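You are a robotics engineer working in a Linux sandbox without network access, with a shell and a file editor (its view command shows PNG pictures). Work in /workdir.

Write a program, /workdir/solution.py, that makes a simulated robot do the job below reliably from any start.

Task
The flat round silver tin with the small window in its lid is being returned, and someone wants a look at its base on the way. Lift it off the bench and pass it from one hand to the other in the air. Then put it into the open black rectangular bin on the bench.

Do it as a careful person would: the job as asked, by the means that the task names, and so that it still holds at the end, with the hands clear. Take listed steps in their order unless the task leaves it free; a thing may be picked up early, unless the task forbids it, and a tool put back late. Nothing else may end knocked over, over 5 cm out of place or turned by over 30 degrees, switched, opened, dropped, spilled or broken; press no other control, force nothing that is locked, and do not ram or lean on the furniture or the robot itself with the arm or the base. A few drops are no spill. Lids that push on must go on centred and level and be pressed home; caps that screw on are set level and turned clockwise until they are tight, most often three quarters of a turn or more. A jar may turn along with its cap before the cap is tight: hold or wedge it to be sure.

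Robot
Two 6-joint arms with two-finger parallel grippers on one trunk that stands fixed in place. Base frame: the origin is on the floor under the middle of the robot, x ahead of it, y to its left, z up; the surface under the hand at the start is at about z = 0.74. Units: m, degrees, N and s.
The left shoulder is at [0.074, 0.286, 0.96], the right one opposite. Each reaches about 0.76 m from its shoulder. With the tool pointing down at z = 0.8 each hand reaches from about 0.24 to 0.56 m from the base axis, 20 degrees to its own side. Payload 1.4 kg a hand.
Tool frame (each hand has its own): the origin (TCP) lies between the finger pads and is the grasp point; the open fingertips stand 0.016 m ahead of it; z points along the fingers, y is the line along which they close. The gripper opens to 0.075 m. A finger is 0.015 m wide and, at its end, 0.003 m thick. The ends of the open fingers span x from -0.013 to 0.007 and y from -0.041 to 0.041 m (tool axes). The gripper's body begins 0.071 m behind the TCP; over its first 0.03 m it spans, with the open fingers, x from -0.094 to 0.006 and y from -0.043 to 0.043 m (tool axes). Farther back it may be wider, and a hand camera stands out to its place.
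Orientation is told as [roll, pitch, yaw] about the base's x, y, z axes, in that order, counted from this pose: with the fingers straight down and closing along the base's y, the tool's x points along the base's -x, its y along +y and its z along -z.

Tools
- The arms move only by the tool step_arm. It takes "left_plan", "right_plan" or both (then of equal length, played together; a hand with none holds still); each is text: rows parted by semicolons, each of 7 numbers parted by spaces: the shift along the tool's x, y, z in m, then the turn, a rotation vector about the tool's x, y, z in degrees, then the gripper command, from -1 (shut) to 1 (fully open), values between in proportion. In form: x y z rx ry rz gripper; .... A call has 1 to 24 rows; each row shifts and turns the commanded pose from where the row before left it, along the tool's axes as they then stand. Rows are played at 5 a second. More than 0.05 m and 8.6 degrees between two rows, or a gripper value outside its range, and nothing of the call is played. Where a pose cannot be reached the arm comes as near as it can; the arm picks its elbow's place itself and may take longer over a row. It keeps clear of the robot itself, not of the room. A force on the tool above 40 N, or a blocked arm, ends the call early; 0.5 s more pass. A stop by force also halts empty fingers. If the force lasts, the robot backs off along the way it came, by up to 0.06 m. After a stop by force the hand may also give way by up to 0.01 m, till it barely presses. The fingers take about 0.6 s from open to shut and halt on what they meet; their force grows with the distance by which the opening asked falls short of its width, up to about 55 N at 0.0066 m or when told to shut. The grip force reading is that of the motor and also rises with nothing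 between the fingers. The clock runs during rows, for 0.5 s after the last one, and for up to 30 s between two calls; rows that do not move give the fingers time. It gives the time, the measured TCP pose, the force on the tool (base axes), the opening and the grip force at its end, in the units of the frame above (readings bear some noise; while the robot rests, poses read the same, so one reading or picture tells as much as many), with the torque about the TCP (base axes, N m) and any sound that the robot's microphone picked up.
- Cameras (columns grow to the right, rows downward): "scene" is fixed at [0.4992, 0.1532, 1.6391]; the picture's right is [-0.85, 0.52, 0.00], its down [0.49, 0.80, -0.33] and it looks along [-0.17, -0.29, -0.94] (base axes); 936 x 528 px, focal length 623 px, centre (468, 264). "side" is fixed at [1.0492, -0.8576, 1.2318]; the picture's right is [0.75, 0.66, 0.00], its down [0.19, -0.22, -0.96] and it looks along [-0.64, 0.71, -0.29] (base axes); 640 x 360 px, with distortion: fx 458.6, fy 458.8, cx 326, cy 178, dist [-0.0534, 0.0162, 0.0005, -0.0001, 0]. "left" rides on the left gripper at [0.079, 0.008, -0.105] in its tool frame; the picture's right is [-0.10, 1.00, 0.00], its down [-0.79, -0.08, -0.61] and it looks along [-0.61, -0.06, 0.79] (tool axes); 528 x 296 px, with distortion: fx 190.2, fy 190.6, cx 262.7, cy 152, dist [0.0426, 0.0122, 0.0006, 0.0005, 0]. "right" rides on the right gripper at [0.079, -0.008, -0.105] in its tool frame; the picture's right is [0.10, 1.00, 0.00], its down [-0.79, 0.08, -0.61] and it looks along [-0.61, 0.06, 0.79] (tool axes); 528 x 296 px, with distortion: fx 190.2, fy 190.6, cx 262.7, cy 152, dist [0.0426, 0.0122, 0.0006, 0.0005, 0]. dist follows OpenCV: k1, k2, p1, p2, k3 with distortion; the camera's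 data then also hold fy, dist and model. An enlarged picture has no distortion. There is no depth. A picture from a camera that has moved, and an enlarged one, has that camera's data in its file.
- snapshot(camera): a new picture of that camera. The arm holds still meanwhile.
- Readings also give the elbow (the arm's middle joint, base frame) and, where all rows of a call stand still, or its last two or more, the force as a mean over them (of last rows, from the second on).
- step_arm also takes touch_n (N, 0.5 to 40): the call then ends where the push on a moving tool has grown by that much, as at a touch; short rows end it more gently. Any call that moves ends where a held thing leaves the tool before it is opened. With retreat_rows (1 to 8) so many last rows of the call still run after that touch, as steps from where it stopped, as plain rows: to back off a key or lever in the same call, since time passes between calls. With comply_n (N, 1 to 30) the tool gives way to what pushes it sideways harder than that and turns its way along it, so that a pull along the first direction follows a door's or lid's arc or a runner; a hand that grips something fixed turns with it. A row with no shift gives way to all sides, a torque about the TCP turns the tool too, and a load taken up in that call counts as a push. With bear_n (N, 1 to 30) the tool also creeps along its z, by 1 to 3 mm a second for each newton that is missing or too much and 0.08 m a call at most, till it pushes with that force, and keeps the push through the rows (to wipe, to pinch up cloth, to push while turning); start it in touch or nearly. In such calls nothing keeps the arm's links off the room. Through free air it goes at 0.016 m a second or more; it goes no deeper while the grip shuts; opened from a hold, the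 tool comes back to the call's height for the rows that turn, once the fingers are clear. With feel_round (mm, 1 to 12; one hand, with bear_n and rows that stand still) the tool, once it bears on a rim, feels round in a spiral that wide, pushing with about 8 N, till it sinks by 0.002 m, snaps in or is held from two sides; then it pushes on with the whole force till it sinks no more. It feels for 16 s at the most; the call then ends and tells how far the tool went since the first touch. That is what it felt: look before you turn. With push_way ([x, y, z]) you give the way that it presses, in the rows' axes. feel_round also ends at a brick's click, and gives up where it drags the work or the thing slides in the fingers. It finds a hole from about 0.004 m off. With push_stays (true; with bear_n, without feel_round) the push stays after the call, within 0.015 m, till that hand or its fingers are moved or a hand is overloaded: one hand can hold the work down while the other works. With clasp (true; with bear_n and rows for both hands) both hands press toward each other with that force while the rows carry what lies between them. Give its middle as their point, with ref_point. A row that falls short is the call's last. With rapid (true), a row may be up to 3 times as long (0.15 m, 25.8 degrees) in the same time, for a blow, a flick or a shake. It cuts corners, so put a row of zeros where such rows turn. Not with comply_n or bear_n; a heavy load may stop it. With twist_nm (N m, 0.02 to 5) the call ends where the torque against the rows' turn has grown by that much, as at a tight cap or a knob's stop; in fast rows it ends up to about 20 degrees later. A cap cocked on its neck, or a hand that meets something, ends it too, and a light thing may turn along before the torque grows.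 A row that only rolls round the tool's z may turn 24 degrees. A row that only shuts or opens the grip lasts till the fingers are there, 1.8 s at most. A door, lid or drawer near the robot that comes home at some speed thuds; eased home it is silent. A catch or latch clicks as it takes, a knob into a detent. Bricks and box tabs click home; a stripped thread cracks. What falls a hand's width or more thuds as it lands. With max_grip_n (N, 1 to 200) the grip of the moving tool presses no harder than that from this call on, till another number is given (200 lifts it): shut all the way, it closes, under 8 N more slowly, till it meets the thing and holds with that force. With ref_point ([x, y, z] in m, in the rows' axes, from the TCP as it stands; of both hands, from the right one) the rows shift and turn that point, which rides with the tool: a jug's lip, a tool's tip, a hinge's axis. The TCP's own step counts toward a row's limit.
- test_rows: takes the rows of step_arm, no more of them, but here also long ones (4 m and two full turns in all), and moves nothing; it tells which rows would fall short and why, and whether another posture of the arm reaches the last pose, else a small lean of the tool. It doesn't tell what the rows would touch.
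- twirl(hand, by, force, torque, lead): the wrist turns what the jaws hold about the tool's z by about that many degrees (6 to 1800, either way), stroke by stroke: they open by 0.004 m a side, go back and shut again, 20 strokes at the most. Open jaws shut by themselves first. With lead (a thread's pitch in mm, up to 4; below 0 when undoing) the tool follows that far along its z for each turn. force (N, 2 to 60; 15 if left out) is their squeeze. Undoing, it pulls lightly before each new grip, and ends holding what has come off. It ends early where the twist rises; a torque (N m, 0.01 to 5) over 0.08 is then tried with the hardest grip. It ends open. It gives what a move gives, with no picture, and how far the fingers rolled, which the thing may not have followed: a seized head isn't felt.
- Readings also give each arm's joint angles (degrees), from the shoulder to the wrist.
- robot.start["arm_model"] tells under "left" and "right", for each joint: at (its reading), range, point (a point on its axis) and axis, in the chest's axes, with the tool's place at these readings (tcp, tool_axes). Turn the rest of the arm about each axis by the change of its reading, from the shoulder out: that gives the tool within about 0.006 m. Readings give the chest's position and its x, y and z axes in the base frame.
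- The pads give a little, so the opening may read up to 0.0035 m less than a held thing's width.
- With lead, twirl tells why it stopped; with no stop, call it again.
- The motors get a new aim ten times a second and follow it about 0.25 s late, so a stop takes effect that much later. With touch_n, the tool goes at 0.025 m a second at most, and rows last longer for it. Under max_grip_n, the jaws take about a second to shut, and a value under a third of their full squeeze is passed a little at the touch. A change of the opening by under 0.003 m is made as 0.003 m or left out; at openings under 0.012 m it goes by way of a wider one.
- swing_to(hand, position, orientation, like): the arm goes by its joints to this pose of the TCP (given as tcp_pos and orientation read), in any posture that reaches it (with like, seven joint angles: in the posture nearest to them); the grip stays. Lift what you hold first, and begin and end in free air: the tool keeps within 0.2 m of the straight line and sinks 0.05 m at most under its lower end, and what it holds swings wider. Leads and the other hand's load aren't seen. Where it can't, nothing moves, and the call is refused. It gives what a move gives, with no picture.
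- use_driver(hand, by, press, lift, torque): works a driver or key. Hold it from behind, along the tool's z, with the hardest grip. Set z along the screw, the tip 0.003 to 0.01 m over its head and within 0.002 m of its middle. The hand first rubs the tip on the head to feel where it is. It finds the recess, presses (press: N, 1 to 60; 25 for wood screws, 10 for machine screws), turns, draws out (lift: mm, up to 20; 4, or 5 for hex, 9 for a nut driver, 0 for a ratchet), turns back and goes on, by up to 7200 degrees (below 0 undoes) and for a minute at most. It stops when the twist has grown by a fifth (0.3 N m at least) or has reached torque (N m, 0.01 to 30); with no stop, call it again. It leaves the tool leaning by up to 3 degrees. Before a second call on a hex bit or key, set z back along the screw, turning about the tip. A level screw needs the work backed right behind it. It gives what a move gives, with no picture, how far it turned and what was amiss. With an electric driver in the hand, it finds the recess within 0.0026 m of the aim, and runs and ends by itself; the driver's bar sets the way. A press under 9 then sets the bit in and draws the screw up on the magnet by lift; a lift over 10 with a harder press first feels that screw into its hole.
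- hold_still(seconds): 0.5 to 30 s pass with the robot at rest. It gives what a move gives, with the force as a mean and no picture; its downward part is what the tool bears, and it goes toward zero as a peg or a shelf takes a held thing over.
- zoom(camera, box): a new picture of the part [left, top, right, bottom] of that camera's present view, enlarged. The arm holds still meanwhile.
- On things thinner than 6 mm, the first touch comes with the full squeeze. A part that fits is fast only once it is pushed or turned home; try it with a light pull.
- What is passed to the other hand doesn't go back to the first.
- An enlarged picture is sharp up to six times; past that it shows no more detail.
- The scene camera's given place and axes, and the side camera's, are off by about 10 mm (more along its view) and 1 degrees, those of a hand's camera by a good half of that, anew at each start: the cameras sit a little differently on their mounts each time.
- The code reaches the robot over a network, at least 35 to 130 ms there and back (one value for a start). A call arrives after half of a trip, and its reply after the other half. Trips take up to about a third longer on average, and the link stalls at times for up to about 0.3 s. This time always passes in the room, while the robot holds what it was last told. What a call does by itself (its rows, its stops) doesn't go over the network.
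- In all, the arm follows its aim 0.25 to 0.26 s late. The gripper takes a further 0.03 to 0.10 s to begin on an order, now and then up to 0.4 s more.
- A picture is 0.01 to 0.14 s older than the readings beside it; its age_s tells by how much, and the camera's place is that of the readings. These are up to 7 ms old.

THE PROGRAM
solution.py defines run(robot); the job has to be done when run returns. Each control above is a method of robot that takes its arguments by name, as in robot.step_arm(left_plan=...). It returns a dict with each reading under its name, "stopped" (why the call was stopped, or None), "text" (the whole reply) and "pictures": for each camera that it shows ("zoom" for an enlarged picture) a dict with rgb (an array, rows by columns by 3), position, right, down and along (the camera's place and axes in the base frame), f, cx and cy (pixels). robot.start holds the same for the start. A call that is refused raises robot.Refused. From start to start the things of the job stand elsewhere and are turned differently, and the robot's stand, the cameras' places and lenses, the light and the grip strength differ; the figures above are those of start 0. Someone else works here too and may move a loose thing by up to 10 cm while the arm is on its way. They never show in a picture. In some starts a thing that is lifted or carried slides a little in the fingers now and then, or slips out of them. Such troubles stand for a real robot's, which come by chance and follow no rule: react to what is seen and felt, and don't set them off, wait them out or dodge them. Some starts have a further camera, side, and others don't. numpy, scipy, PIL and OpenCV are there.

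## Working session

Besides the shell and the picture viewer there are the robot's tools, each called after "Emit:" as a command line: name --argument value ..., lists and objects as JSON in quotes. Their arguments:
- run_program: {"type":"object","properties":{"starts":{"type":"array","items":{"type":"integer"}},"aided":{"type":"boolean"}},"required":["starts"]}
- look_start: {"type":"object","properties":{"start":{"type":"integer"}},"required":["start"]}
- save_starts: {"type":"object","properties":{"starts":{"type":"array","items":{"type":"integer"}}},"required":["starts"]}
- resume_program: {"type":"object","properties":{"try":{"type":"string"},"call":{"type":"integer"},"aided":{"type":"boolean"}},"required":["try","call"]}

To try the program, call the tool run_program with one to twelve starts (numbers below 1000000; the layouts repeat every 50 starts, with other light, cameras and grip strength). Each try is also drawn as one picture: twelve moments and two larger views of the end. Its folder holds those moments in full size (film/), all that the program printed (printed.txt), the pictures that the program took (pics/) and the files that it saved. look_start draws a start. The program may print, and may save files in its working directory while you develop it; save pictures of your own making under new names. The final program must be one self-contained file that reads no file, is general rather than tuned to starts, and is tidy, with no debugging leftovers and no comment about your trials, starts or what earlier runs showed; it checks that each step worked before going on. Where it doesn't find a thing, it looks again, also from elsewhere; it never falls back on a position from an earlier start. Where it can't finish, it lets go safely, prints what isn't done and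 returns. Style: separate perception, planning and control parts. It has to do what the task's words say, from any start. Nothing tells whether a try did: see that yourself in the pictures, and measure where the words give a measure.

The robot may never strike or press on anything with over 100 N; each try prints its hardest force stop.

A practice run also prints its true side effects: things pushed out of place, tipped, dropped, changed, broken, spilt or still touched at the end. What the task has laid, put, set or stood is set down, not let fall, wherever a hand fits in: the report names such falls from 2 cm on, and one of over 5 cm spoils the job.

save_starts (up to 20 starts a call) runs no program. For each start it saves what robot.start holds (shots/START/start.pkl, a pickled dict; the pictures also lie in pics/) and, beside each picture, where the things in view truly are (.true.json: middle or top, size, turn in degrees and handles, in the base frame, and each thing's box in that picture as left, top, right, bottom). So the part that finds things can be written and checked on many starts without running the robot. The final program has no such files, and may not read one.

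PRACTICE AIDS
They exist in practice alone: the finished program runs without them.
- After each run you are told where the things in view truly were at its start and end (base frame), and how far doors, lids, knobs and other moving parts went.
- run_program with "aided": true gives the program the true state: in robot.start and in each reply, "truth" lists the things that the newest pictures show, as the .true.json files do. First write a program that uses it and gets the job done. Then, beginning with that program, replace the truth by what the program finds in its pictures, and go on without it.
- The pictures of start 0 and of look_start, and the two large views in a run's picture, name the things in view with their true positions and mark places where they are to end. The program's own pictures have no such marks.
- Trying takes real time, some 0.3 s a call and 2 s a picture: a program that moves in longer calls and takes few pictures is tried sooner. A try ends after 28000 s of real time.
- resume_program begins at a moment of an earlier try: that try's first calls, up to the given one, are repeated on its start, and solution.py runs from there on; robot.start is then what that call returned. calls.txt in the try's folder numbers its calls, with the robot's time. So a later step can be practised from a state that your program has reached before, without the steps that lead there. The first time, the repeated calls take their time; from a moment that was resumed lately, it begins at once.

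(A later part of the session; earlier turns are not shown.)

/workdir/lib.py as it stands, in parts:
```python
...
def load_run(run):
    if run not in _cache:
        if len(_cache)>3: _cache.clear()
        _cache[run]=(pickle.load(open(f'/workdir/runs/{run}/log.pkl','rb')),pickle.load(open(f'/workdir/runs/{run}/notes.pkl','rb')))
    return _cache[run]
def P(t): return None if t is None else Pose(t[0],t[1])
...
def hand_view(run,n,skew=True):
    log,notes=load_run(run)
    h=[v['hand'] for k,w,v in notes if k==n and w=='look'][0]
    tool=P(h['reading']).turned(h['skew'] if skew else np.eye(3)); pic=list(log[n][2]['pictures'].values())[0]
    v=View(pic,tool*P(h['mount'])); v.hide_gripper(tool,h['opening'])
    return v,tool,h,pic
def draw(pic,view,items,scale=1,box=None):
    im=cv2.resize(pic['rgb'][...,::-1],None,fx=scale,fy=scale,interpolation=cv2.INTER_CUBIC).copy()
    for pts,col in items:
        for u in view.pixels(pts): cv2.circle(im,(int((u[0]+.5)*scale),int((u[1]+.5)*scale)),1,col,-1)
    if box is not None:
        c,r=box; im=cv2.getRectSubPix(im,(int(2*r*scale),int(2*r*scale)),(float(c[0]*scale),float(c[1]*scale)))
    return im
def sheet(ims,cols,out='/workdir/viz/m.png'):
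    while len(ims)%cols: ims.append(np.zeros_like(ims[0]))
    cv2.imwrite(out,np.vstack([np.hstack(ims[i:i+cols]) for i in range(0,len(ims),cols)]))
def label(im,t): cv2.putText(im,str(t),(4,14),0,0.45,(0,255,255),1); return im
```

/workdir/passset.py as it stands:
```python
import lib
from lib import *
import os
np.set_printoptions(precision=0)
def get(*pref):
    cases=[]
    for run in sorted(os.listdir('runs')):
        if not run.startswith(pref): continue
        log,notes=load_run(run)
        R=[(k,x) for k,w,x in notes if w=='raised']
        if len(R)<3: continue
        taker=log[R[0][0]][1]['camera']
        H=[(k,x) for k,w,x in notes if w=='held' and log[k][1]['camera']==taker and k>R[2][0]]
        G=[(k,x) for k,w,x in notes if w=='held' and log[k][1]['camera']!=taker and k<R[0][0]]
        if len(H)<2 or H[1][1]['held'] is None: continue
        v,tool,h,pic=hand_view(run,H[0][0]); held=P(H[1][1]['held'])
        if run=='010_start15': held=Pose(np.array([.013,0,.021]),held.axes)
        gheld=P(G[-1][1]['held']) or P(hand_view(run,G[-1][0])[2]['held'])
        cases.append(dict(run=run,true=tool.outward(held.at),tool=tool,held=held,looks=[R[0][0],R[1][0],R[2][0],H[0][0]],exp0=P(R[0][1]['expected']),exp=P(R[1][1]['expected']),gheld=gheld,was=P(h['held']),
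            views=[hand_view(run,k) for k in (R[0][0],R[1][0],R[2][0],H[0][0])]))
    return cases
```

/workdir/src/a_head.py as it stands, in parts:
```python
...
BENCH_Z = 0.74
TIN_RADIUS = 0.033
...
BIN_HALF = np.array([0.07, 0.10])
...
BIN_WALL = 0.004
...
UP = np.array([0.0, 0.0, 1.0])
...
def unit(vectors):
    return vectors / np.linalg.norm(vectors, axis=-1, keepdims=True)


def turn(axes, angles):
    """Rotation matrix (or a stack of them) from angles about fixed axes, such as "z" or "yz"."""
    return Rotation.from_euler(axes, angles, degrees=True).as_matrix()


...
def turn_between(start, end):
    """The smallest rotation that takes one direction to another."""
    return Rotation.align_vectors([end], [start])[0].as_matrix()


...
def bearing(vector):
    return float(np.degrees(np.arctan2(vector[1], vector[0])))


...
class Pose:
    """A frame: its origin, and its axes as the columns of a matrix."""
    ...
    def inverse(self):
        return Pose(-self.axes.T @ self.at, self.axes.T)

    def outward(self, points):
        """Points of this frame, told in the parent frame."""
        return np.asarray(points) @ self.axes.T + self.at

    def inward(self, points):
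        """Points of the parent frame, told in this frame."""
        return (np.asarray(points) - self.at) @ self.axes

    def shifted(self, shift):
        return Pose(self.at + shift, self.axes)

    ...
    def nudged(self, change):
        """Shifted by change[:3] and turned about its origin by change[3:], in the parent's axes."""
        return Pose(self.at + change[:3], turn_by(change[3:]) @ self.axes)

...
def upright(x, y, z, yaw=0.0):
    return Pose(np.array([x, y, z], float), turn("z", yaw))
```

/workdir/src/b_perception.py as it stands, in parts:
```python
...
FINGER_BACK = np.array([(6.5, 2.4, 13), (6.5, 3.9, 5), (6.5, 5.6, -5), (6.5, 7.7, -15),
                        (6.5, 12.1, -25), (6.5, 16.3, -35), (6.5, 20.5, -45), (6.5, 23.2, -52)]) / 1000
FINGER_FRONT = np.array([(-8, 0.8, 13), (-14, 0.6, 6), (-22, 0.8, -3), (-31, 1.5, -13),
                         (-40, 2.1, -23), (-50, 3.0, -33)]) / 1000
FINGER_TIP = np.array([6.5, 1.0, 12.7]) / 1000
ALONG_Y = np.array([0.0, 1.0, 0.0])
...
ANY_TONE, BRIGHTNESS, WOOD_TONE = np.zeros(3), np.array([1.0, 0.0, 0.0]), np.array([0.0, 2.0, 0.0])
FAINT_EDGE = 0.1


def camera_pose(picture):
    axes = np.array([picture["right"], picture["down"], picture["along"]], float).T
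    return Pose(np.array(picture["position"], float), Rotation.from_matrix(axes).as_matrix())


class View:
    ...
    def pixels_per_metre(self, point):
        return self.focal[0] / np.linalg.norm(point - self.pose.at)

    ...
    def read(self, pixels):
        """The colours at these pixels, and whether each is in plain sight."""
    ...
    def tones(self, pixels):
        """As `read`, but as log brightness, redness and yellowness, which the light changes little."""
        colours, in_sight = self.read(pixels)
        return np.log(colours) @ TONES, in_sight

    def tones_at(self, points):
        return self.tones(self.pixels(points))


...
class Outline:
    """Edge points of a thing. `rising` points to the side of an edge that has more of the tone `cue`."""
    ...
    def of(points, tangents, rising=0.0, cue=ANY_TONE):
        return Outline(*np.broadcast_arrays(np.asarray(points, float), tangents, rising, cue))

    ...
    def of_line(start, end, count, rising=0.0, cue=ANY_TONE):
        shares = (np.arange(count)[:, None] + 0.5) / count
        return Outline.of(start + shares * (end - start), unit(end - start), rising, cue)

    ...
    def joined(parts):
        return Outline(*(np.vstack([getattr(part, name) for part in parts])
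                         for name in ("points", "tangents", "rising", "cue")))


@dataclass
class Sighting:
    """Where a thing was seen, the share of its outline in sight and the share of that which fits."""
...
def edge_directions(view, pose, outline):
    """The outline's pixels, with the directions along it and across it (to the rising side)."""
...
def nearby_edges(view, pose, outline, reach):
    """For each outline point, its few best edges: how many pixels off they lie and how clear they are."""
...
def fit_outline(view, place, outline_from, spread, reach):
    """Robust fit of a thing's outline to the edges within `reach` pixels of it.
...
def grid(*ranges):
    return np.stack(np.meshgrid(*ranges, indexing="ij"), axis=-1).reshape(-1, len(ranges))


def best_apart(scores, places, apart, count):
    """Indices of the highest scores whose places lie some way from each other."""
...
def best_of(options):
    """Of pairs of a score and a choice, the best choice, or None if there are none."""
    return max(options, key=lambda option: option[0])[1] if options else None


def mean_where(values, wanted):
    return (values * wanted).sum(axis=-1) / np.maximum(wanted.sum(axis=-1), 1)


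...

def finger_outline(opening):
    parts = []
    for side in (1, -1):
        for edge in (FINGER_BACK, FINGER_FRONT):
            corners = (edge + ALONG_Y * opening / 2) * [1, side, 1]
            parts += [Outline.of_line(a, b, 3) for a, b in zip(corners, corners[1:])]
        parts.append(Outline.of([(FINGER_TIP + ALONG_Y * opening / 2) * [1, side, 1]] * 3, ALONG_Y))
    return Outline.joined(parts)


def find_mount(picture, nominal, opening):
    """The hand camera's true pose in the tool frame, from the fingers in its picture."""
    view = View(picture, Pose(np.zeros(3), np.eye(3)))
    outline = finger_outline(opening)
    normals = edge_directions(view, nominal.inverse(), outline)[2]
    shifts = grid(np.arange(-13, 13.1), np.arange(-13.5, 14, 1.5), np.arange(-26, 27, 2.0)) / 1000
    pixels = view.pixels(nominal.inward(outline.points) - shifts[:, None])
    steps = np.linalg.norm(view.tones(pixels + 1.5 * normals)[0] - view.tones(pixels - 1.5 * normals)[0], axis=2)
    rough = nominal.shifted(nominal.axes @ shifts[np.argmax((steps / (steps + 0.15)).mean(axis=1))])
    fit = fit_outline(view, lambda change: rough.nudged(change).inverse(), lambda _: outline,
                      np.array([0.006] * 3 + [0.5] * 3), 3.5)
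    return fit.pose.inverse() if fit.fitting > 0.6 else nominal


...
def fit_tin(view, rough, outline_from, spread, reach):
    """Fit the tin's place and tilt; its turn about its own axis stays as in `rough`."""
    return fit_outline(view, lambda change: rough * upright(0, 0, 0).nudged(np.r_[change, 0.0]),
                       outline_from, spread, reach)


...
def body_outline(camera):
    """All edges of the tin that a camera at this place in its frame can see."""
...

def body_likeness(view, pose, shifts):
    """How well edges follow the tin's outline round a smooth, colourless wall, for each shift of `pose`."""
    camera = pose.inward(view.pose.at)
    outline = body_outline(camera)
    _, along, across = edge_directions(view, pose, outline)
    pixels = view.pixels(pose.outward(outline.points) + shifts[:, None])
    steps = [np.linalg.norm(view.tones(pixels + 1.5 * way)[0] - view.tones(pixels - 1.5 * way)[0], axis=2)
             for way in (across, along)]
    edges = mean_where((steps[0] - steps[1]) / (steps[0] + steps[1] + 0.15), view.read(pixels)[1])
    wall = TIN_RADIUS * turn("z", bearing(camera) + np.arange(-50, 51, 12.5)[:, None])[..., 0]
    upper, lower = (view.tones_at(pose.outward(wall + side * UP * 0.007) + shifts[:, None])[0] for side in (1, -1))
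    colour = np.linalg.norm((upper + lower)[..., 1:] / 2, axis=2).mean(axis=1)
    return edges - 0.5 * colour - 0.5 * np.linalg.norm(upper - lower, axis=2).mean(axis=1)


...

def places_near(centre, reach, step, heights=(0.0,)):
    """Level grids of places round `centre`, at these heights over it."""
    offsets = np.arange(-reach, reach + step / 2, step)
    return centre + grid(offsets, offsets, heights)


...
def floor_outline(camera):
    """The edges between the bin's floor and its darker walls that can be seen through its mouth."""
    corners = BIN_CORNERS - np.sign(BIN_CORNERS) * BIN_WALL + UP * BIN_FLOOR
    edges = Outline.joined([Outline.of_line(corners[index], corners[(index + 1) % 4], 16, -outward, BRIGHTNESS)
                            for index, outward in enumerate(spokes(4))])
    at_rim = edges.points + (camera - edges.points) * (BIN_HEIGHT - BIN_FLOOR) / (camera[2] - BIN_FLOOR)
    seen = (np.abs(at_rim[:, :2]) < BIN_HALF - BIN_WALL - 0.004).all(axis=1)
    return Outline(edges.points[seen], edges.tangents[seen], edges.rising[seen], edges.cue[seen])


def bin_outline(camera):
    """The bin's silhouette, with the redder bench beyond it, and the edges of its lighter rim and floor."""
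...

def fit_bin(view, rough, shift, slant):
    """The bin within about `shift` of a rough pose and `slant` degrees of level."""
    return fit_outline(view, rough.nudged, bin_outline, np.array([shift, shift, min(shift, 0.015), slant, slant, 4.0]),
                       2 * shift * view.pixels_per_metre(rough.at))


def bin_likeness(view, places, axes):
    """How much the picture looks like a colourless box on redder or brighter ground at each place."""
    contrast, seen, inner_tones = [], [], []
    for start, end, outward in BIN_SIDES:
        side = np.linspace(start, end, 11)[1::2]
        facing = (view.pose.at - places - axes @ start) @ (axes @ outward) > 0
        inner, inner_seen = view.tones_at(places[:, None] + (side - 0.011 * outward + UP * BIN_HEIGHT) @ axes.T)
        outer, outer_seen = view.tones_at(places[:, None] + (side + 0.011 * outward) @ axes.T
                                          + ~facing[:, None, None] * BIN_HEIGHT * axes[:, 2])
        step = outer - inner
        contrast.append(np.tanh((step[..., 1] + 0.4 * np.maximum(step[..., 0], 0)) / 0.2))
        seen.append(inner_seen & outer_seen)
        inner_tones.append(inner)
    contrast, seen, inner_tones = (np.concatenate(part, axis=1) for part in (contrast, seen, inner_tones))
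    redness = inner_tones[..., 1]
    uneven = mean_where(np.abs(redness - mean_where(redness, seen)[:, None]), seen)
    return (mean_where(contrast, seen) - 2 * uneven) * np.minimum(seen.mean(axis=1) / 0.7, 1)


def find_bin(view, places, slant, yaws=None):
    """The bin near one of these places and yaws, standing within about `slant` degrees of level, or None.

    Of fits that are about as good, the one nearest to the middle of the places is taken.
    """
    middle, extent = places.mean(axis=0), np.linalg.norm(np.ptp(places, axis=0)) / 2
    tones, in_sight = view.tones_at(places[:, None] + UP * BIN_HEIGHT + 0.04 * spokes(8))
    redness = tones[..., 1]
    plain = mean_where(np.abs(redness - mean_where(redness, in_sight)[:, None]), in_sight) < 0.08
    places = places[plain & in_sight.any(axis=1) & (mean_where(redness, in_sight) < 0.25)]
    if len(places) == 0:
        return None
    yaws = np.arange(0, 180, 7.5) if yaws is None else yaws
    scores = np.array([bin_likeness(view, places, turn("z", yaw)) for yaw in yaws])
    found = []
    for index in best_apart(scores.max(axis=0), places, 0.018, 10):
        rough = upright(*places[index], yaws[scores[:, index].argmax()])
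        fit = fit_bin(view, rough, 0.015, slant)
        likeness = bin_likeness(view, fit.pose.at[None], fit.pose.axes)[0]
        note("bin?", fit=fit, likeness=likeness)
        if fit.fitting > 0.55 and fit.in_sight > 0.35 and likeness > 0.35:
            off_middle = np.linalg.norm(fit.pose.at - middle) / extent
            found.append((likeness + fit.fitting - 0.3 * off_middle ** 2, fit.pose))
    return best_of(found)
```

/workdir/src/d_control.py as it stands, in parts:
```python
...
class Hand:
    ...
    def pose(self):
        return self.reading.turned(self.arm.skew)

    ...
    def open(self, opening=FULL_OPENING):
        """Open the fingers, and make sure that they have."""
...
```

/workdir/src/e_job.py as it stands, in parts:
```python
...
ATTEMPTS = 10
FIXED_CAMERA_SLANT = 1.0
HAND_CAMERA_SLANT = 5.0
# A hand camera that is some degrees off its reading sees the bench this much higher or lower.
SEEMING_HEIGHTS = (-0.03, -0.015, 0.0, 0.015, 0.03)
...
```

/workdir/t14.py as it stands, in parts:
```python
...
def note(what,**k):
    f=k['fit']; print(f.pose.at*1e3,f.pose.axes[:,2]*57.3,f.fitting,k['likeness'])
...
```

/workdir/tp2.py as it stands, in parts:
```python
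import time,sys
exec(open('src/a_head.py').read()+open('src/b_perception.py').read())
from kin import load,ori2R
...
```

View /workdir/viz/m.png

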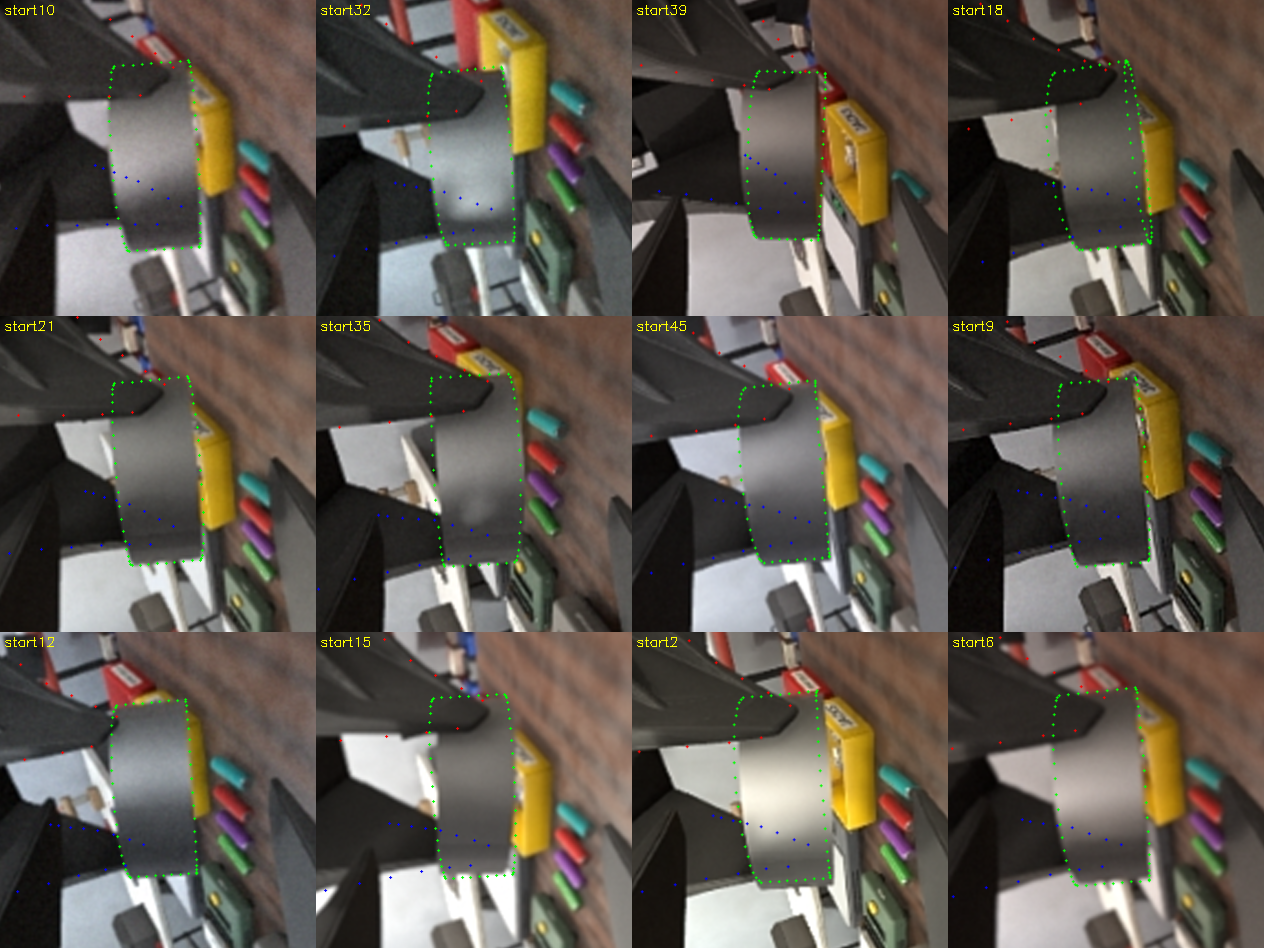

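```bash
cd /workdir && cp -r src src_bak010 && python3 - <<'E'
import re
s=open('src/b_perception.py').read()
a=s.index("def finger_outline(opening):"); b=s.index("def find_mount(")
s=s[:a]+'''def finger_outline(opening, side):
    """The edges of the finger on this side (1 or -1) of the tool's y."""
    back, front, tip = ((points + ALONG_Y * opening / 2) * [1, side, 1]
                        for points in (FINGER_BACK, FINGER_FRONT, FINGER_TIP))
    lines = [Outline.of_line(a, b, 3) for corners in (back, front) for a, b in zip(corners, corners[1:])]
    return Outline.joined([*lines, Outline.of([tip] * 3, ALONG_Y)])


'''+s[b:]
s=s.replace("    outline = finger_outline(opening)\n","    outline = Outline.joined([finger_outline(opening, side) for side in (1, -1)])\n")
s=s.replace('''                         for name in ("points", "tangents", "rising", "cue")))
''','''                         for name in ("points", "tangents", "rising", "cue")))

    def where(self, wanted):
        return Outline(self.points[wanted], self.tangents[wanted], self.rising[wanted], self.cue[wanted])
''')
s=s.replace('''    seen = (np.abs(at_rim[:, :2]) < BIN_HALF - BIN_WALL - 0.004).all(axis=1)
    return Outline(edges.points[seen], edges.tangents[seen], edges.rising[seen], edges.cue[seen])
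''','''    return edges.where((np.abs(at_rim[:, :2]) < BIN_HALF - BIN_WALL - 0.004).all(axis=1))
''')
a=s.index("def body_likeness("); b=s.index("def places_near(")
s=s[:a]+'''def gripped_outline(camera, held):
    """The outline of a tin that is `held` by its rim, with the near finger in place of what that covers."""
    side = np.sign(held.outward(camera)[1])
    body, finger = body_outline(camera), finger_outline(2 * TIN_RADIUS, side)
    finger = finger.where(finger.points[:, 2] > -FINGER_END)
    return Outline.joined([body.where(side * held.outward(body.points)[:, 1] < 0.85 * TIN_RADIUS),
                           Outline.of(held.inward(finger.points), finger.tangents @ held.axes)])


def body_likeness(view, pose, outline_from, shifts):
    """How well edges follow the tin's outline round a smooth, colourless wall, for each shift of `pose`."""
    camera = pose.inward(view.pose.at)
    outline = outline_from(camera)
    _, along, across = edge_directions(view, pose, outline)
    pixels = view.pixels(pose.outward(outline.points) + shifts[:, None])
    steps = [np.linalg.norm(view.tones(pixels + 1.5 * way)[0] - view.tones(pixels - 1.5 * way)[0], axis=2)
             for way in (across, along)]
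    edges = mean_where((steps[0] - steps[1]) / (steps[0] + steps[1] + 0.15), view.read(pixels)[1])
    wall = TIN_RADIUS * turn("z", bearing(camera) + np.arange(-50, 51, 12.5)[:, None])[..., 0]
    upper, lower = (view.tones_at(pose.outward(wall + side * UP * 0.007) + shifts[:, None])[0] for side in (1, -1))
    colour = np.linalg.norm((upper + lower)[..., 1:] / 2, axis=2).mean(axis=1)
    return edges - 0.5 * colour - 0.5 * np.linalg.norm(upper - lower, axis=2).mean(axis=1)


def find_body(view, expected, outline_from, shifts, fit_from):
    """The tin near one of these shifts of the `expected` pose, the nearer the likelier, or None."""
    def scores(pose, shifts):
        off = np.linalg.norm(pose.at + shifts - expected.at, axis=1) / reach
        return body_likeness(view, pose, outline_from, shifts) - PRIOR * off ** 2

    reach = np.abs(shifts).max()
    found = []
    for shift in [np.zeros(3), *shifts[best_apart(scores(expected, shifts) + 1, shifts, 0.006, 5)]]:
        fit = fit_from(expected.shifted(shift))
        score = fit.fitting + scores(fit.pose, np.zeros((1, 3)))[0]
        note("body?", score=score, fit=fit)
        if score > 0.65 and fit.in_sight > 0.4:
            found.append((score, fit.pose))
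    return best_of(found)


def find_offered_tin(view, expected, held, reach):
    """The tin that the other hand has `held` by its rim, within about `reach` of where it is expected, or None."""
    def outline_from(camera):
        return gripped_outline(camera, held)

    sideways = np.arange(-reach, reach + 1e-6, 1.5 / view.pixels_per_metre(expected.at))
    shifts = grid(sideways, sideways, np.linspace(-reach, reach, 7))
    spread = np.array([0.006] * 3 + [HAND_CAMERA_SLANT] * 2)
    seen = find_body(view, expected, outline_from, shifts @ turn_between(UP, unit(expected.at - view.pose.at)).T,
                     lambda rough: fit_tin(view, rough, outline_from, spread, 5.0))
    note("raised", seen=seen, expected=expected)
    return seen


def find_held_tin(view, tool, held):
    """The tin's pose in the tool frame, where it may have slid or swung since it was `held`, or None."""
    def fit_from(rough):
        def place(change):
            return tool * (tool.inverse() * rough).nudged(np.array([change[0], 0, change[1], 0, change[2], 0]))

        return fit_outline(view, place, body_outline, np.array([0.004, 0.004, 8.0]), 8.0)

    slides = np.arange(-SLIDE, SLIDE + 1e-6, 0.001)
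    seen = find_body(view, tool * held, body_outline, grid(slides, [0.0], slides[::2]) @ tool.axes.T, fit_from)
    note("held", held=seen and tool.inverse() * seen, was=held, tin=seen)
    return seen and tool.inverse() * seen


'''+s[b:]
s=s.replace("FAINT_EDGE = 0.1\n","FAINT_EDGE = 0.1\nFIXED_CAMERA_SLANT = 1.0\nHAND_CAMERA_SLANT = 5.0\nPRIOR = 0.15\nSLIDE = 0.018\nFINGER_END = 0.02\n")
open('src/b_perception.py','w').write(s)
s=open('src/e_job.py').read()
s=s.replace("FIXED_CAMERA_SLANT = 1.0\nHAND_CAMERA_SLANT = 5.0\n","")
open('src/e_job.py','w').write(s)
E
cat > t34.py <<'E'
from passset import *
cases=get('007','008','009','010'); print(len(cases))
N=[]
lib.note=lambda w,**k: N.append((w,k))
def ev(name,i,reach,noise,reps=2):
    rng=np.random.default_rng(0); E=[];S=[];t0=time.time();names=[]
    for c in cases:
        for r in range(reps):
            v=c['views'][i][0]; N.clear()
            e=Pose(c['true']+rng.normal(0,noise,3),c['exp0'].axes) if i else c['exp0']
            p=lib.find_offered_tin(v,e,c['gheld'],reach); S.append(max(x['score'] for w,x in N if w=='body?'))
            E.append((p.at-c['true'])@c['tool'].axes*1e3 if p else np.full(3,np.nan)); names.append(c['run'][-2:])
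    E=np.array(E); n=np.nan_to_num(np.linalg.norm(E,axis=1),nan=99)
    print(name,i,'mean',np.round(np.nanmean(E,0),1).tolist(),'std',np.round(np.nanstd(E,0),1).tolist(),'worst',[(names[j],E[j]) for j in np.argsort(-n)[:3]],'low',np.sort(S)[:3]*100,'%.2fs'%((time.time()-t0)/len(E)),flush=True)
if __name__=='__main__':
  for fe in (0.02,0.035):
    lib.FINGER_END=fe
    ev(fe,0,.04,0,1); ev(fe,1,.03,.007); ev(fe,2,.02,.005)
E
python3 t34.py | sed 's/array//g'
```

```text
25
0.02 0 mean [-5.6, 0.7, 9.0] std [7.7, 3.5, 6.4] worst [('18', ([-25.,   0.,  18.])), ('18', ([-21.,  -4.,  12.])), ('t4', ([-11.,   0.,  20.]))] low [ 95. 102. 103.] 0.55s
0.02 1 mean [-2.2, 1.1, 1.9] std [1.9, 1.3, 4.1] worst [('t6', ([-5.,  0., 10.])), ('t6', ([-5.,  0., 10.])), ('19', ([ -1.,   3., -10.]))] low [87. 92. 92.] 0.39s
0.02 2 mean [-1.2, 0.5, 0.3] std [1.9, 1.4, 3.7] worst [('19', ([-2.,  1., -9.])), ('15', ([-5., -1.,  8.])), ('15', ([-5., -1.,  8.]))] low [89. 89. 93.] 0.33s
0.035 0 mean [-5.4, 0.4, 8.5] std [7.7, 3.3, 6.3] worst [('18', ([-25.,   0.,  18.])), ('18', ([-22.,  -3.,  15.])), ('25', ([-14.,  -5.,  18.]))] low [ 93. 102. 103.] 0.47s
0.035 1 mean [-2.1, 1.1, 1.8] std [2.1, 1.2, 3.6] worst [('19', ([-8.,  2.,  8.])), ('19', ([-8.,  2.,  8.])), ('15', ([-5., -1.,  8.]))] low [80. 83. 88.] 0.40s
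0.035 2 mean [-1.5, 0.5, 0.8] std [2.6, 1.4, 4.9] worst [('19', ([-14.,  -1.,  16.])), ('18', ([-5., -2., 12.])), ('19', ([ -1.,   4., -11.]))] low [84. 85. 87.] 0.34s
```

```bash
cd /workdir && cat > t35.py <<'E'
from t34 import *
for fe in (-0.02,-0.004,0.006):
    lib.FINGER_END=fe
    ev(fe,1,.03,.007); ev(fe,2,.02,.005)
E
python3 t35.py | sed 's/array//g'
```

```text
25
-0.02 1 mean [2.1, 0.8, -1.4] std [3.7, 1.2, 4.5] worst [('19', ([ 12.,   4., -20.])), ('39', ([15., -0., -2.])), ('39', ([12., -1.,  3.]))] low [87. 91. 91.] 0.38s
-0.02 2 mean [1.4, 0.7, -1.1] std [2.4, 0.9, 2.8] worst [('39', ([ 8.,  2., -9.])), ('t5', ([ 6.,  1., -5.])), ('t9', ([ 3., -0., -7.]))] low [ 90.  97. 100.] 0.31s
-0.004 1 mean [-0.9, 0.7, 0.8] std [3.1, 1.2, 4.6] worst [('t9', ([11.,  1., -2.])), ('t9', ([  4.,   1., -11.])), ('19', ([ -2.,   3., -10.]))] low [80. 81. 91.] 0.38s
-0.004 2 mean [-0.3, 0.6, 0.3] std [2.6, 1.0, 3.2] worst [('39', ([ 8.,  2., -9.])), ('15', ([-5., -1.,  9.])), ('15', ([-5., -1.,  8.]))] low [86. 92. 93.] 0.26s
0.006 1 mean [-1.5, 0.9, 1.3] std [3.1, 1.3, 4.2] worst [('39', ([  8.,   1., -10.])), ('t9', ([12.,  1., -4.])), ('19', ([ -1.,   3., -10.]))] low [85. 91. 92.] 0.39s
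0.006 2 mean [-1.3, 0.3, 1.1] std [2.9, 1.1, 3.5] worst [('19', ([-10.,  -1.,   6.])), ('19', ([-10.,  -1.,   6.])), ('t6', ([-6., -1.,  8.]))] low [86. 86. 94.] 0.32s
```

```bash
cd /workdir && cat > t30.py <<'E'
import lib
from lib import *
import os
np.set_printoptions(precision=0)
N=[]
lib.note=lambda w,**k: N.append((w,k))
cases=[]
for run in sorted(os.listdir('runs')):
    if not run.startswith(tuple(sys.argv[1:])): continue
    log,notes=load_run(run); 
    Rk=[k for k,w,x in notes if w=='raised']
    H=[(k,x) for k,w,x in notes if w=='held' and x['held'] is not None]
    skip=[k for k,x in H if Rk and k>Rk[-1]][:1]
    for k,x in H:
        if k in skip: continue
        v,tool,h,pic=hand_view(run,k); held=P(x['held'])
        if run=='010_start15' and h['side']=='left': held=Pose(np.array([.013,0,.021]),held.axes)
        cases.append((run,k,v,tool,held,h['side']))
print(len(cases))
for pr in (0.08,0.15,0.25):
  lib.PRIOR=pr
  for noise in (0.0,0.006,0.013):
    rng=np.random.default_rng(0); E=[]; t0=time.time();S=[]
    for run,k,v,tool,held,side in cases:
        a=rng.uniform(0,6.28); was=held.nudged(np.array([noise*np.cos(a),0,noise*np.sin(a),0,rng.normal(0,3),0])); N.clear()
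        g=lib.find_held_tin(v,tool,was); S.append(max(x['score'] for w,x in N if w=='body?'))
        E.append((g.at-held.at)[[0,2]]*1e3 if g else [99,99])
    n=np.linalg.norm(E,axis=1)
    print(pr,noise,'med %.1f'%np.median(n),'>4:',(n>4).sum(),[(cases[j][0][-2:]+cases[j][5][0]+str(cases[j][1]),E[j]) for j in np.argsort(-n)[:4]],np.sort(S)[:3]*100,'%.2f'%((time.time()-t0)/len(E)),flush=True)
E
python3 t30.py 009 010 | sed 's/array//g'
```

```text
124
0.08 0.0 med 0.4 >4: 2 [('18r24', ([  5., -10.])), ('16l45', ([-1., -8.])), ('11l41', ([ 1., -1.])), ('15l44', ([-1.,  1.]))] [ 97.  99. 109.] 0.21
0.08 0.006 med 0.4 >4: 4 [('18r24', ([ 5., -9.])), ('16l45', ([-1., -8.])), ('11l41', ([ 3., -6.])), ('t2l44', ([ 2., -6.]))] [ 97. 106. 109.] 0.18
0.08 0.013 med 0.4 >4: 3 [('18r24', ([  5., -10.])), ('16l45', ([-1., -8.])), ('11l41', ([ 3., -6.])), ('15l44', ([-1.,  2.]))] [ 94.  99. 106.] 0.17
0.15 0.0 med 0.4 >4: 2 [('18r24', ([  5., -10.])), ('16l45', ([-1., -8.])), ('11l41', ([ 1., -1.])), ('15l44', ([-1.,  1.]))] [ 97.  99. 109.] 0.14
0.15 0.006 med 0.4 >4: 4 [('18r24', ([ 5., -9.])), ('16l45', ([-1., -8.])), ('11l41', ([ 3., -6.])), ('t2l44', ([ 2., -6.]))] [ 96. 106. 108.] 0.14
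0.15 0.013 med 0.4 >4: 3 [('18r24', ([  5., -10.])), ('16l45', ([-1., -8.])), ('11l41', ([ 3., -6.])), ('15l44', ([-1.,  2.]))] [ 91.  96. 103.] 0.14
0.25 0.0 med 0.4 >4: 2 [('18r24', ([  5., -10.])), ('16l45', ([-1., -8.])), ('11l41', ([ 1., -1.])), ('15l44', ([-1.,  1.]))] [ 97.  99. 109.] 0.15
0.25 0.006 med 0.4 >4: 4 [('18r24', ([ 5., -9.])), ('16l45', ([-1., -8.])), ('11l41', ([ 3., -6.])), ('t2l44', ([ 2., -6.]))] [ 95. 105. 107.] 0.14
0.25 0.013 med 0.4 >4: 3 [('18r24', ([  5., -10.])), ('16l45', ([-1., -8.])), ('11l41', ([ 3., -6.])), ('t9r17', ([ 1., -2.]))] [88. 93. 99.] 0.23
```

```bash
cd /workdir && cat > t36.py <<'E'
import lib
from lib import *
np.set_printoptions(precision=0)
N=[]
lib.note=lambda w,**k: N.append((w,k))
ims=[]
for a in sys.argv[1:]:
    run,k=a.split(':'); k=int(k); log,notes=load_run(run)
    x=[x for kk,w,x in notes if kk==k and w=='held'][0]; v,tool,h,pic=hand_view(run,k); held=P(x['held']); N.clear()
    g=find_held_tin(v,tool,held.shifted(np.array([.003,0,-.004])))
    print(a,held.at*1e3,[(tool.inward(y['fit'].pose.at)*1e3,round(y['fit'].fitting,2),round(y['score'],2)) for w,y in N if w=='body?'])
    p,q=tool*held,tool*g
    ims.append(label(draw(pic,v,[(p.outward(body_outline(p.inward(v.pose.at)).points),(0,255,0)),(q.outward(body_outline(q.inward(v.pose.at)).points),(0,0,255))],2.6,(v.pixels(p.at[None])[0],80)),a))
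sheet(ims,2)
E
python3 t36.py 010_start18:24 009_start16:45 010_start11:41 010_start2:44 | sed 's/array//g'
```

```text
010_start18:24 [-5.  0.  8.] [(([-5.,  0.,  7.]), 0.94, np.float64(1.14)), (([-0., -0., -1.]), 1.0, np.float64(1.26)), (([-5.,  0.,  8.]), 0.97, np.float64(1.18)), (([ 4.,  0., -7.]), 0.87, np.float64(0.95)), (([-6.,  0., 10.]), 0.97, np.float64(1.19)), (([-18.,   0.,  16.]), 0.47, np.float64(0.42))]
009_start16:45 [-1.  0. 14.] [(([-1.,  0., 14.]), 0.87, np.float64(1.22)), (([-3.,  0.,  6.]), 0.93, np.float64(1.35)), (([-1., -0., 14.]), 0.9, np.float64(1.27)), (([-4., -0.,  0.]), 0.59, np.float64(0.83)), (([-2.,  0., 15.]), 0.9, np.float64(1.28)), (([-3.,  0.,  8.]), 0.9, np.float64(1.3))]
010_start11:41 [-0.  0. 15.] [(([ 0.,  0., 14.]), 0.88, np.float64(1.3)), (([-0.,  0., 15.]), 0.85, np.float64(1.27)), (([2., 0., 9.]), 0.9, np.float64(1.29)), (([-1.,  0., 16.]), 0.82, np.float64(1.24)), (([-0.,  0., 16.]), 0.82, np.float64(1.24)), (([4., 0., 5.]), 0.61, np.float64(0.94))]
010_start2:44 [-2. -0. 21.] [(([-2., -0., 20.]), 0.74, np.float64(1.03)), (([-2., -0., 21.]), 0.74, np.float64(1.03)), (([-2., -0., 21.]), 0.74, np.float64(1.02)), (([-0., -0., 14.]), 0.64, np.float64(0.93)), (([-5., -0., 19.]), 0.47, np.float64(0.76)), (([-7., -0., 26.]), 0.47, np.float64(0.57))]
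```

View /workdir/viz/m.png

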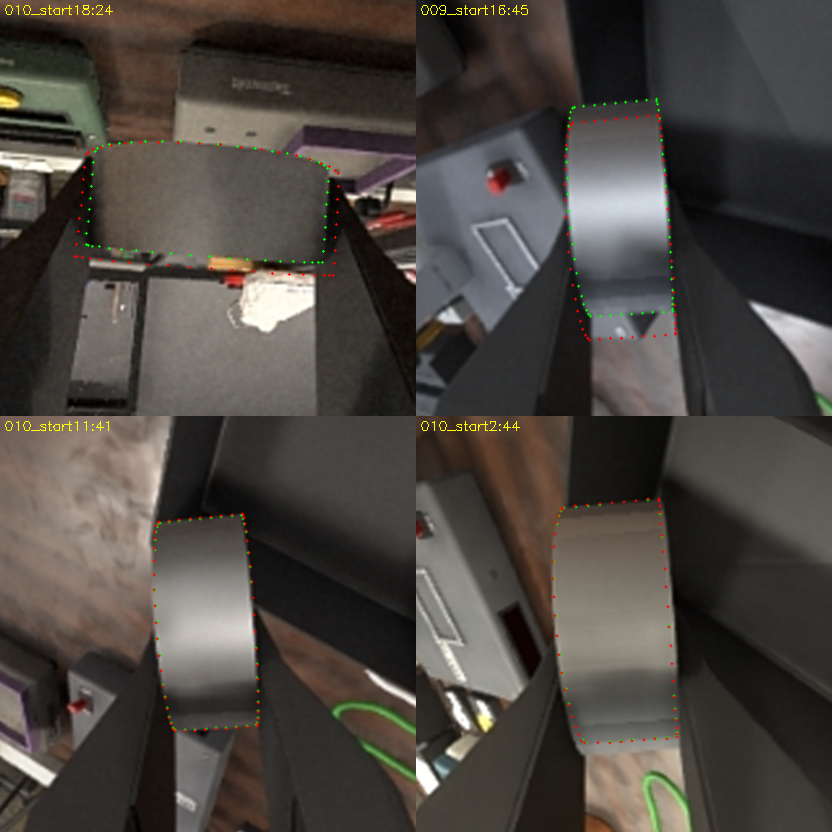

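```bash
cd /workdir && python3 - <<'E'
s=open('src/b_perception.py').read()
s=s.replace('''        off = np.linalg.norm(pose.at + shifts - expected.at, axis=1) / reach
        return body_likeness(view, pose, outline_from, shifts) - PRIOR * off ** 2
''','''        off = np.linalg.norm(pose.at + shifts - expected.at, axis=1) / reach
        return body_likeness(view, pose, outline_from, shifts) - PRIOR * off ** 2 / (off ** 2 + 0.15)
''')
open('src/b_perception.py','w').write(s)
E
sed -i 's/for pr in (0.08,0.15,0.25)/for pr in (0.2,0.3)/' t30.py
cat > t35.py <<'E'
from t34 import *
for pr in (0.2,0.3):
    lib.PRIOR=pr
    ev(pr,0,.04,0,1); ev(pr,1,.03,.007); ev(pr,2,.02,.005)
E
(python3 t30.py 009 010 | sed 's/array//g' > /tmp/a.txt &  python3 t35.py | sed 's/array//g'; wait; cat /tmp/a.txt)
```

```text
25
0.2 0 mean [-5.5, 0.5, 8.8] std [7.6, 3.4, 6.3] worst [('18', ([-25.,   0.,  18.])), ('18', ([-21.,  -4.,  12.])), ('t4', ([-11.,   0.,  20.]))] low [88. 96. 98.] 0.64s
0.2 1 mean [-2.0, 1.1, 1.5] std [2.0, 1.3, 4.1] worst [('t6', ([-5.,  0., 10.])), ('t6', ([-5.,  0., 10.])), ('19', ([ -1.,   3., -10.]))] low [79. 83. 85.] 0.50s
0.2 2 mean [-1.2, 0.5, 0.4] std [1.9, 1.3, 3.7] worst [('19', ([-2.,  1., -9.])), ('15', ([-5., -1.,  8.])), ('15', ([-5., -1.,  8.]))] low [84. 90. 90.] 0.40s
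0.3 0 mean [-5.0, -0.2, 7.8] std [7.6, 3.4, 6.3] worst [('18', ([-24.,  -1.,  16.])), ('18', ([-21.,  -4.,  12.])), ('25', ([-13.,  -6.,  18.]))] low [84. 92. 96.] 0.63s
0.3 1 mean [-1.7, 1.2, 0.9] std [2.0, 1.4, 4.0] worst [('19', ([ -1.,   3., -10.])), ('19', ([ -2.,   3., -10.])), ('36', ([-6.,  1.,  7.]))] low [77. 79. 80.] 0.49s
0.3 2 mean [-1.2, 0.5, 0.4] std [1.9, 1.3, 3.7] worst [('19', ([-2.,  1., -9.])), ('15', ([-5., -1.,  8.])), ('15', ([-5., -1.,  8.]))] low [81. 83. 84.] 0.34s
124
0.2 0.0 med 0.4 >4: 0 [('11l41', ([ 1., -1.])), ('15l44', ([-1.,  1.])), ('16l40', ([ 1., -1.])), ('45l61', ([-1.,  1.]))] [ 99.  99. 109.] 0.22
0.2 0.006 med 0.4 >4: 3 [('18r24', ([ 5., -9.])), ('16l45', ([-1., -8.])), ('t2l44', ([ 2., -6.])), ('t9r17', ([ 1., -2.]))] [ 91. 102. 102.] 0.22
0.2 0.013 med 0.4 >4: 3 [('18r24', ([  5., -10.])), ('16l45', ([-1., -8.])), ('11l41', ([ 3., -6.])), ('15l44', ([-1.,  2.]))] [83. 88. 94.] 0.21
0.3 0.0 med 0.4 >4: 0 [('11l41', ([ 1., -1.])), ('15l44', ([-1.,  1.])), ('45l61', ([-1.,  1.])), ('16l45', ([-0.,  1.]))] [ 97. 102. 109.] 0.20
0.3 0.006 med 0.4 >4: 3 [('18r24', ([ 5., -9.])), ('16l45', ([-2., -7.])), ('t2l44', ([ 2., -6.])), ('t9r17', ([ 1., -2.]))] [87. 98. 99.] 0.20
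0.3 0.013 med 0.4 >4: 4 [('18r24', ([  5., -10.])), ('16l45', ([-1., -8.])), ('11l41', ([ 3., -6.])), ('t2l44', ([ 2., -6.]))] [76. 85. 87.] 0.15
```

```bash
cd /workdir && python3 - <<'E'
s=open('src/b_perception.py').read()
s=s.replace("PRIOR * off ** 2","0.25 * off ** 2").replace("PRIOR = 0.15\n","").replace("FINGER_END = 0.02\n","").replace("-FINGER_END","-0.02")
a=s.index("def fit_bin("); b=s.index("def bin_likeness(")
s=s[:a]+'''def fit_bin(view, rough, slant):
    """The bin near a rough pose and within about `slant` degrees of level, as far below the camera as the bench."""
    camera = view.pose.at

    def place(change):
        pose = rough.nudged(change * [1, 1, 0, 1, 1, 1])
        scale = (camera[2] - BENCH_Z - change[2]) / pose.inward(camera)[2]
        return Pose(camera + scale * (pose.at - camera), pose.axes)

    return fit_outline(view, place, bin_outline, np.array([0.015, 0.015, ZS, slant, slant, 4.0]),
                       0.03 * view.pixels_per_metre(rough.at))


'''+s[b:]
s=s.replace("fit = fit_bin(view, rough, 0.015, slant)","fit = fit_bin(view, rough, slant)")
s=s.replace('''            found.append((likeness + fit.fitting - 0.3 * off_middle ** 2, fit.pose))''','''            off_bench = (view.pose.at[2] - BENCH_Z - fit.pose.inward(view.pose.at)[2]) / ZP
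            found.append((likeness + fit.fitting - 0.3 * off_middle ** 2 - 0.3 * off_bench ** 2, fit.pose))''')
s=s.replace("SLIDE = 0.018\n","SLIDE = 0.018\nZS=0.005\nZP=0.03\n")
open('src/b_perception.py','w').write(s)
E
cat > t24.py <<'E'
from binset import *
cases=get('007','008','009','010'); print(len(cases))
def ev(name,heights):
    rng=np.random.default_rng(1); E=[];H=[];t0=time.time()
    for run,k,v,tin,tb,tt in cases:
        o,dy=rng.uniform(-.018,.018,3)*[1,1,0],rng.uniform(-3,3)
        b=np.array(tb['centre'])*[1,1,0]+[0,0,.74]
        p=lib.find_bin(v,places_near(b+o,0.05,0.01,heights),5.0,tb['yaw']+dy+np.arange(-8,9,4))
        E.append((p.inward(tin.at)-upright(*b,tb['yaw']).inward(tt['centre']))*1e3 if p else [999]*3); H.append((v.pose.at[2]-.74-p.inward(v.pose.at)[2])*1e3 if p else 0)
    n=np.linalg.norm(E,axis=1); E=np.array(E); ok=n<20
    print(name,'med %.1f'%np.median(n),'mean',E[ok].mean(0).round(1).tolist(),'std',E[ok].std(0).round(1).tolist(),'H %.1f/%.1f'%(np.mean(H),np.std(H)),[(cases[i][0][2]+cases[i][0][-2:],cases[i][1],E[i]) for i in np.argsort(-n)[:5]],'%.2fs'%((time.time()-t0)/len(E)),flush=True)
if __name__=='__main__':
    for a in sys.argv[1:]:
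        lib.ZS=float(a); ev(a,[0.])
E
(python3 t24.py 0.002 0.008 > /tmp/a.txt & python3 t24.py 0.004 0.015; wait; cat /tmp/a.txt) | sed 's/array//g'
```

```text
114
0.004 med 3.1 mean [1.0, -1.2, 0.8] std [2.3, 5.6, 3.2] H 1.9/2.8 [('918', 63, ([  1., -26.,  -3.])), ('015', 82, ([ 10., -13.,   8.])), ('015', 93, ([11., -7., 11.])), ('015', 87, ([  6., -16.,   3.])), ('018', 56, ([ 1., 16., -1.]))] 0.55s
0.015 med 2.9 mean [0.9, -1.0, 0.7] std [2.2, 5.5, 3.4] H 2.1/5.0 [('918', 63, ([  1., -26.,  -2.])), ('015', 44, ([ -1., -18.,  12.])), ('014', 47, ([  2., -21.,   1.])), ('015', 91, ([  1., -10.,  16.])), ('015', 93, ([12., -4., 13.]))] 0.50s
114
0.002 med 4.1 mean [0.9, -1.2, 1.4] std [2.5, 5.7, 3.4] H 0.9/1.4 [('7t7', 64, ([999., 999., 999.])), ('943', 51, ([-22.,   2.,   2.])), ('918', 63, ([  1., -21.,  -3.])), ('015', 82, ([ 10., -13.,   9.])), ('015', 93, ([11., -7., 12.]))] 0.61s
0.008 med 3.0 mean [0.7, -1.0, 0.7] std [3.0, 5.2, 3.2] H 2.2/4.1 [('918', 63, ([  1., -25.,  -2.])), ('014', 47, ([  2., -21.,   1.])), ('943', 51, ([-19.,   0.,   0.])), ('015', 82, ([  9., -13.,   7.])), ('015', 93, ([12.,  2., 12.]))] 0.47s
```

```bash
cd /workdir && cat > t37.py <<'E'
from binset import *
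want=[a.split(':') for a in sys.argv[1:]]
cases=[c for c in get(*{w[0] for w in want}) if [c[0],str(c[1])] in want]
ims=[]
for run,k,v,tin,tb,tt in cases:
    b=np.array(tb['centre'])*[1,1,0]+[0,0,.74]; N.clear()
    p=lib.find_bin(v,places_near(b,0.05,0.01),5.0,tb['yaw']+np.arange(-8,9,4))
    print(run,k,' '.join('%s %.2f/%.2f/%.2f'%((x['fit'].pose.inward(tin.at)-upright(*b,tb['yaw']).inward(tt['centre']))*1e3,x['fit'].in_sight,x['fit'].fitting,x['likeness']) for w,x in N).replace('. ',' '))
    o=bin_outline(p.inward(v.pose.at)); pic=hand_view(run,k)[3]
    off,cl=nearby_edges(v,p,o,2.0); s=v.tones_at(p.outward(o.points))[1]; f=s&((np.abs(off)<=1.25)&(cl>0.3)).any(1)
    pic=dict(pic); pic['rgb']=(255*(pic['rgb']/255.)**0.6).astype(np.uint8)
    ims.append(label(draw(pic,v,[(p.outward(o.points[f]),(0,255,0)),(p.outward(o.points[s&~f]),(0,0,255))],1.25),run+':%d'%k))
sheet(ims,2)
E
python3 t37.py 009_start18:63 010_start14:47 009_start43:51 010_start18:56 010_start15:44 010_start15:87
```

```text
009_start18 63 [ 1 16 -2.] 0.67/0.69/0.52 [ 1 16 -2.] 0.67/0.68/0.52 [ 1  8 -3.] 0.60/0.77/0.52 [  1 -25  -2.] 0.52/0.79/0.44 [  1 -25  -3.] 0.52/0.77/0.44 [ 1 16 -2.] 0.67/0.69/0.52 [  1 -25  -3.] 0.56/0.76/0.43 [  1 -73  -3.] 0.48/0.58/0.28 [  1 -45  -3.] 0.52/0.65/0.40 [14 27  5.] 0.76/0.31/0.23
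009_start43 51 [-0  1  1.] 0.67/0.85/0.75 [-0  1  1.] 0.67/0.83/0.75 [-19   1   1.] 0.59/0.79/0.75 [29 -0  2.] 0.66/0.28/0.35 [ -2 -23  15.] 0.77/0.54/0.38 [26  1  2.] 0.71/0.37/0.26 [ 69 -49  23.] 0.62/0.30/0.26 [-57   1   0.] 0.53/0.55/0.35 [-20   0   0.] 0.59/0.76/0.75 [ -3 -11  12.] 0.70/0.65/0.69
010_start14 47 [-2 41  4.] 0.58/0.42/0.44 [ 2 56 11.] 0.56/0.49/0.39 [ -1 -40   3.] 0.40/0.71/0.35 [-1 25  2.] 0.55/0.41/0.40 [-1  6  2.] 0.38/0.76/0.40 [  2 -39   1.] 0.40/0.68/0.37 [-1  4  1.] 0.37/0.81/0.39 [27 71 15.] 0.52/0.24/0.30 [ -1 -41   2.] 0.39/0.70/0.35 [39 46 22.] 0.57/0.37/0.20
010_start15 44 [  4 -14   2.] 0.77/0.69/0.51 [  4 -14   2.] 0.77/0.69/0.51 [ 49 -21  -5.] 0.66/0.20/0.27 [  4 -14   2.] 0.77/0.70/0.51 [  6 -25   1.] 0.76/0.65/0.51 [ 6 16  0.] 0.65/0.43/0.28 [63  6 -4.] 0.56/0.08/0.25 [ 25 -23   2.] 0.75/0.34/0.35 [  6 -26   1.] 0.75/0.66/0.51 [  4 -14   2.] 0.77/0.70/0.51
010_start15 87 [  6 -16   3.] 0.58/0.81/0.67 [  6 -16   3.] 0.58/0.81/0.67 [  6 -16   3.] 0.58/0.80/0.67 [ 62 -33   2.] 0.69/0.10/0.30 [ 3 -2  7.] 0.59/0.66/0.75 [  6 -44   5.] 0.48/0.64/0.36 [  6 -10   5.] 0.60/0.73/0.73 [ 6 41  5.] 0.47/0.44/0.26 [ 6  5 16.] 0.68/0.59/0.44 [-27 -55   6.] 0.56/0.26/-0.10
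010_start18 56 [ 0 14 -1.] 0.56/0.63/0.54 [1 7 7.] 0.49/0.65/0.40 [  1 -72  -2.] 0.41/0.49/0.22 [  0 -52  -1.] 0.39/0.55/0.40 [ 1 10 -2.] 0.57/0.59/0.44 [ 1 17 -2.] 0.56/0.64/0.54 [-1 44  6.] 0.52/0.53/0.31 [ 0 25  0.] 0.55/0.59/0.62 [-21 -41  11.] 0.51/0.12/0.12 [1 7 7.] 0.49/0.67/0.40
```

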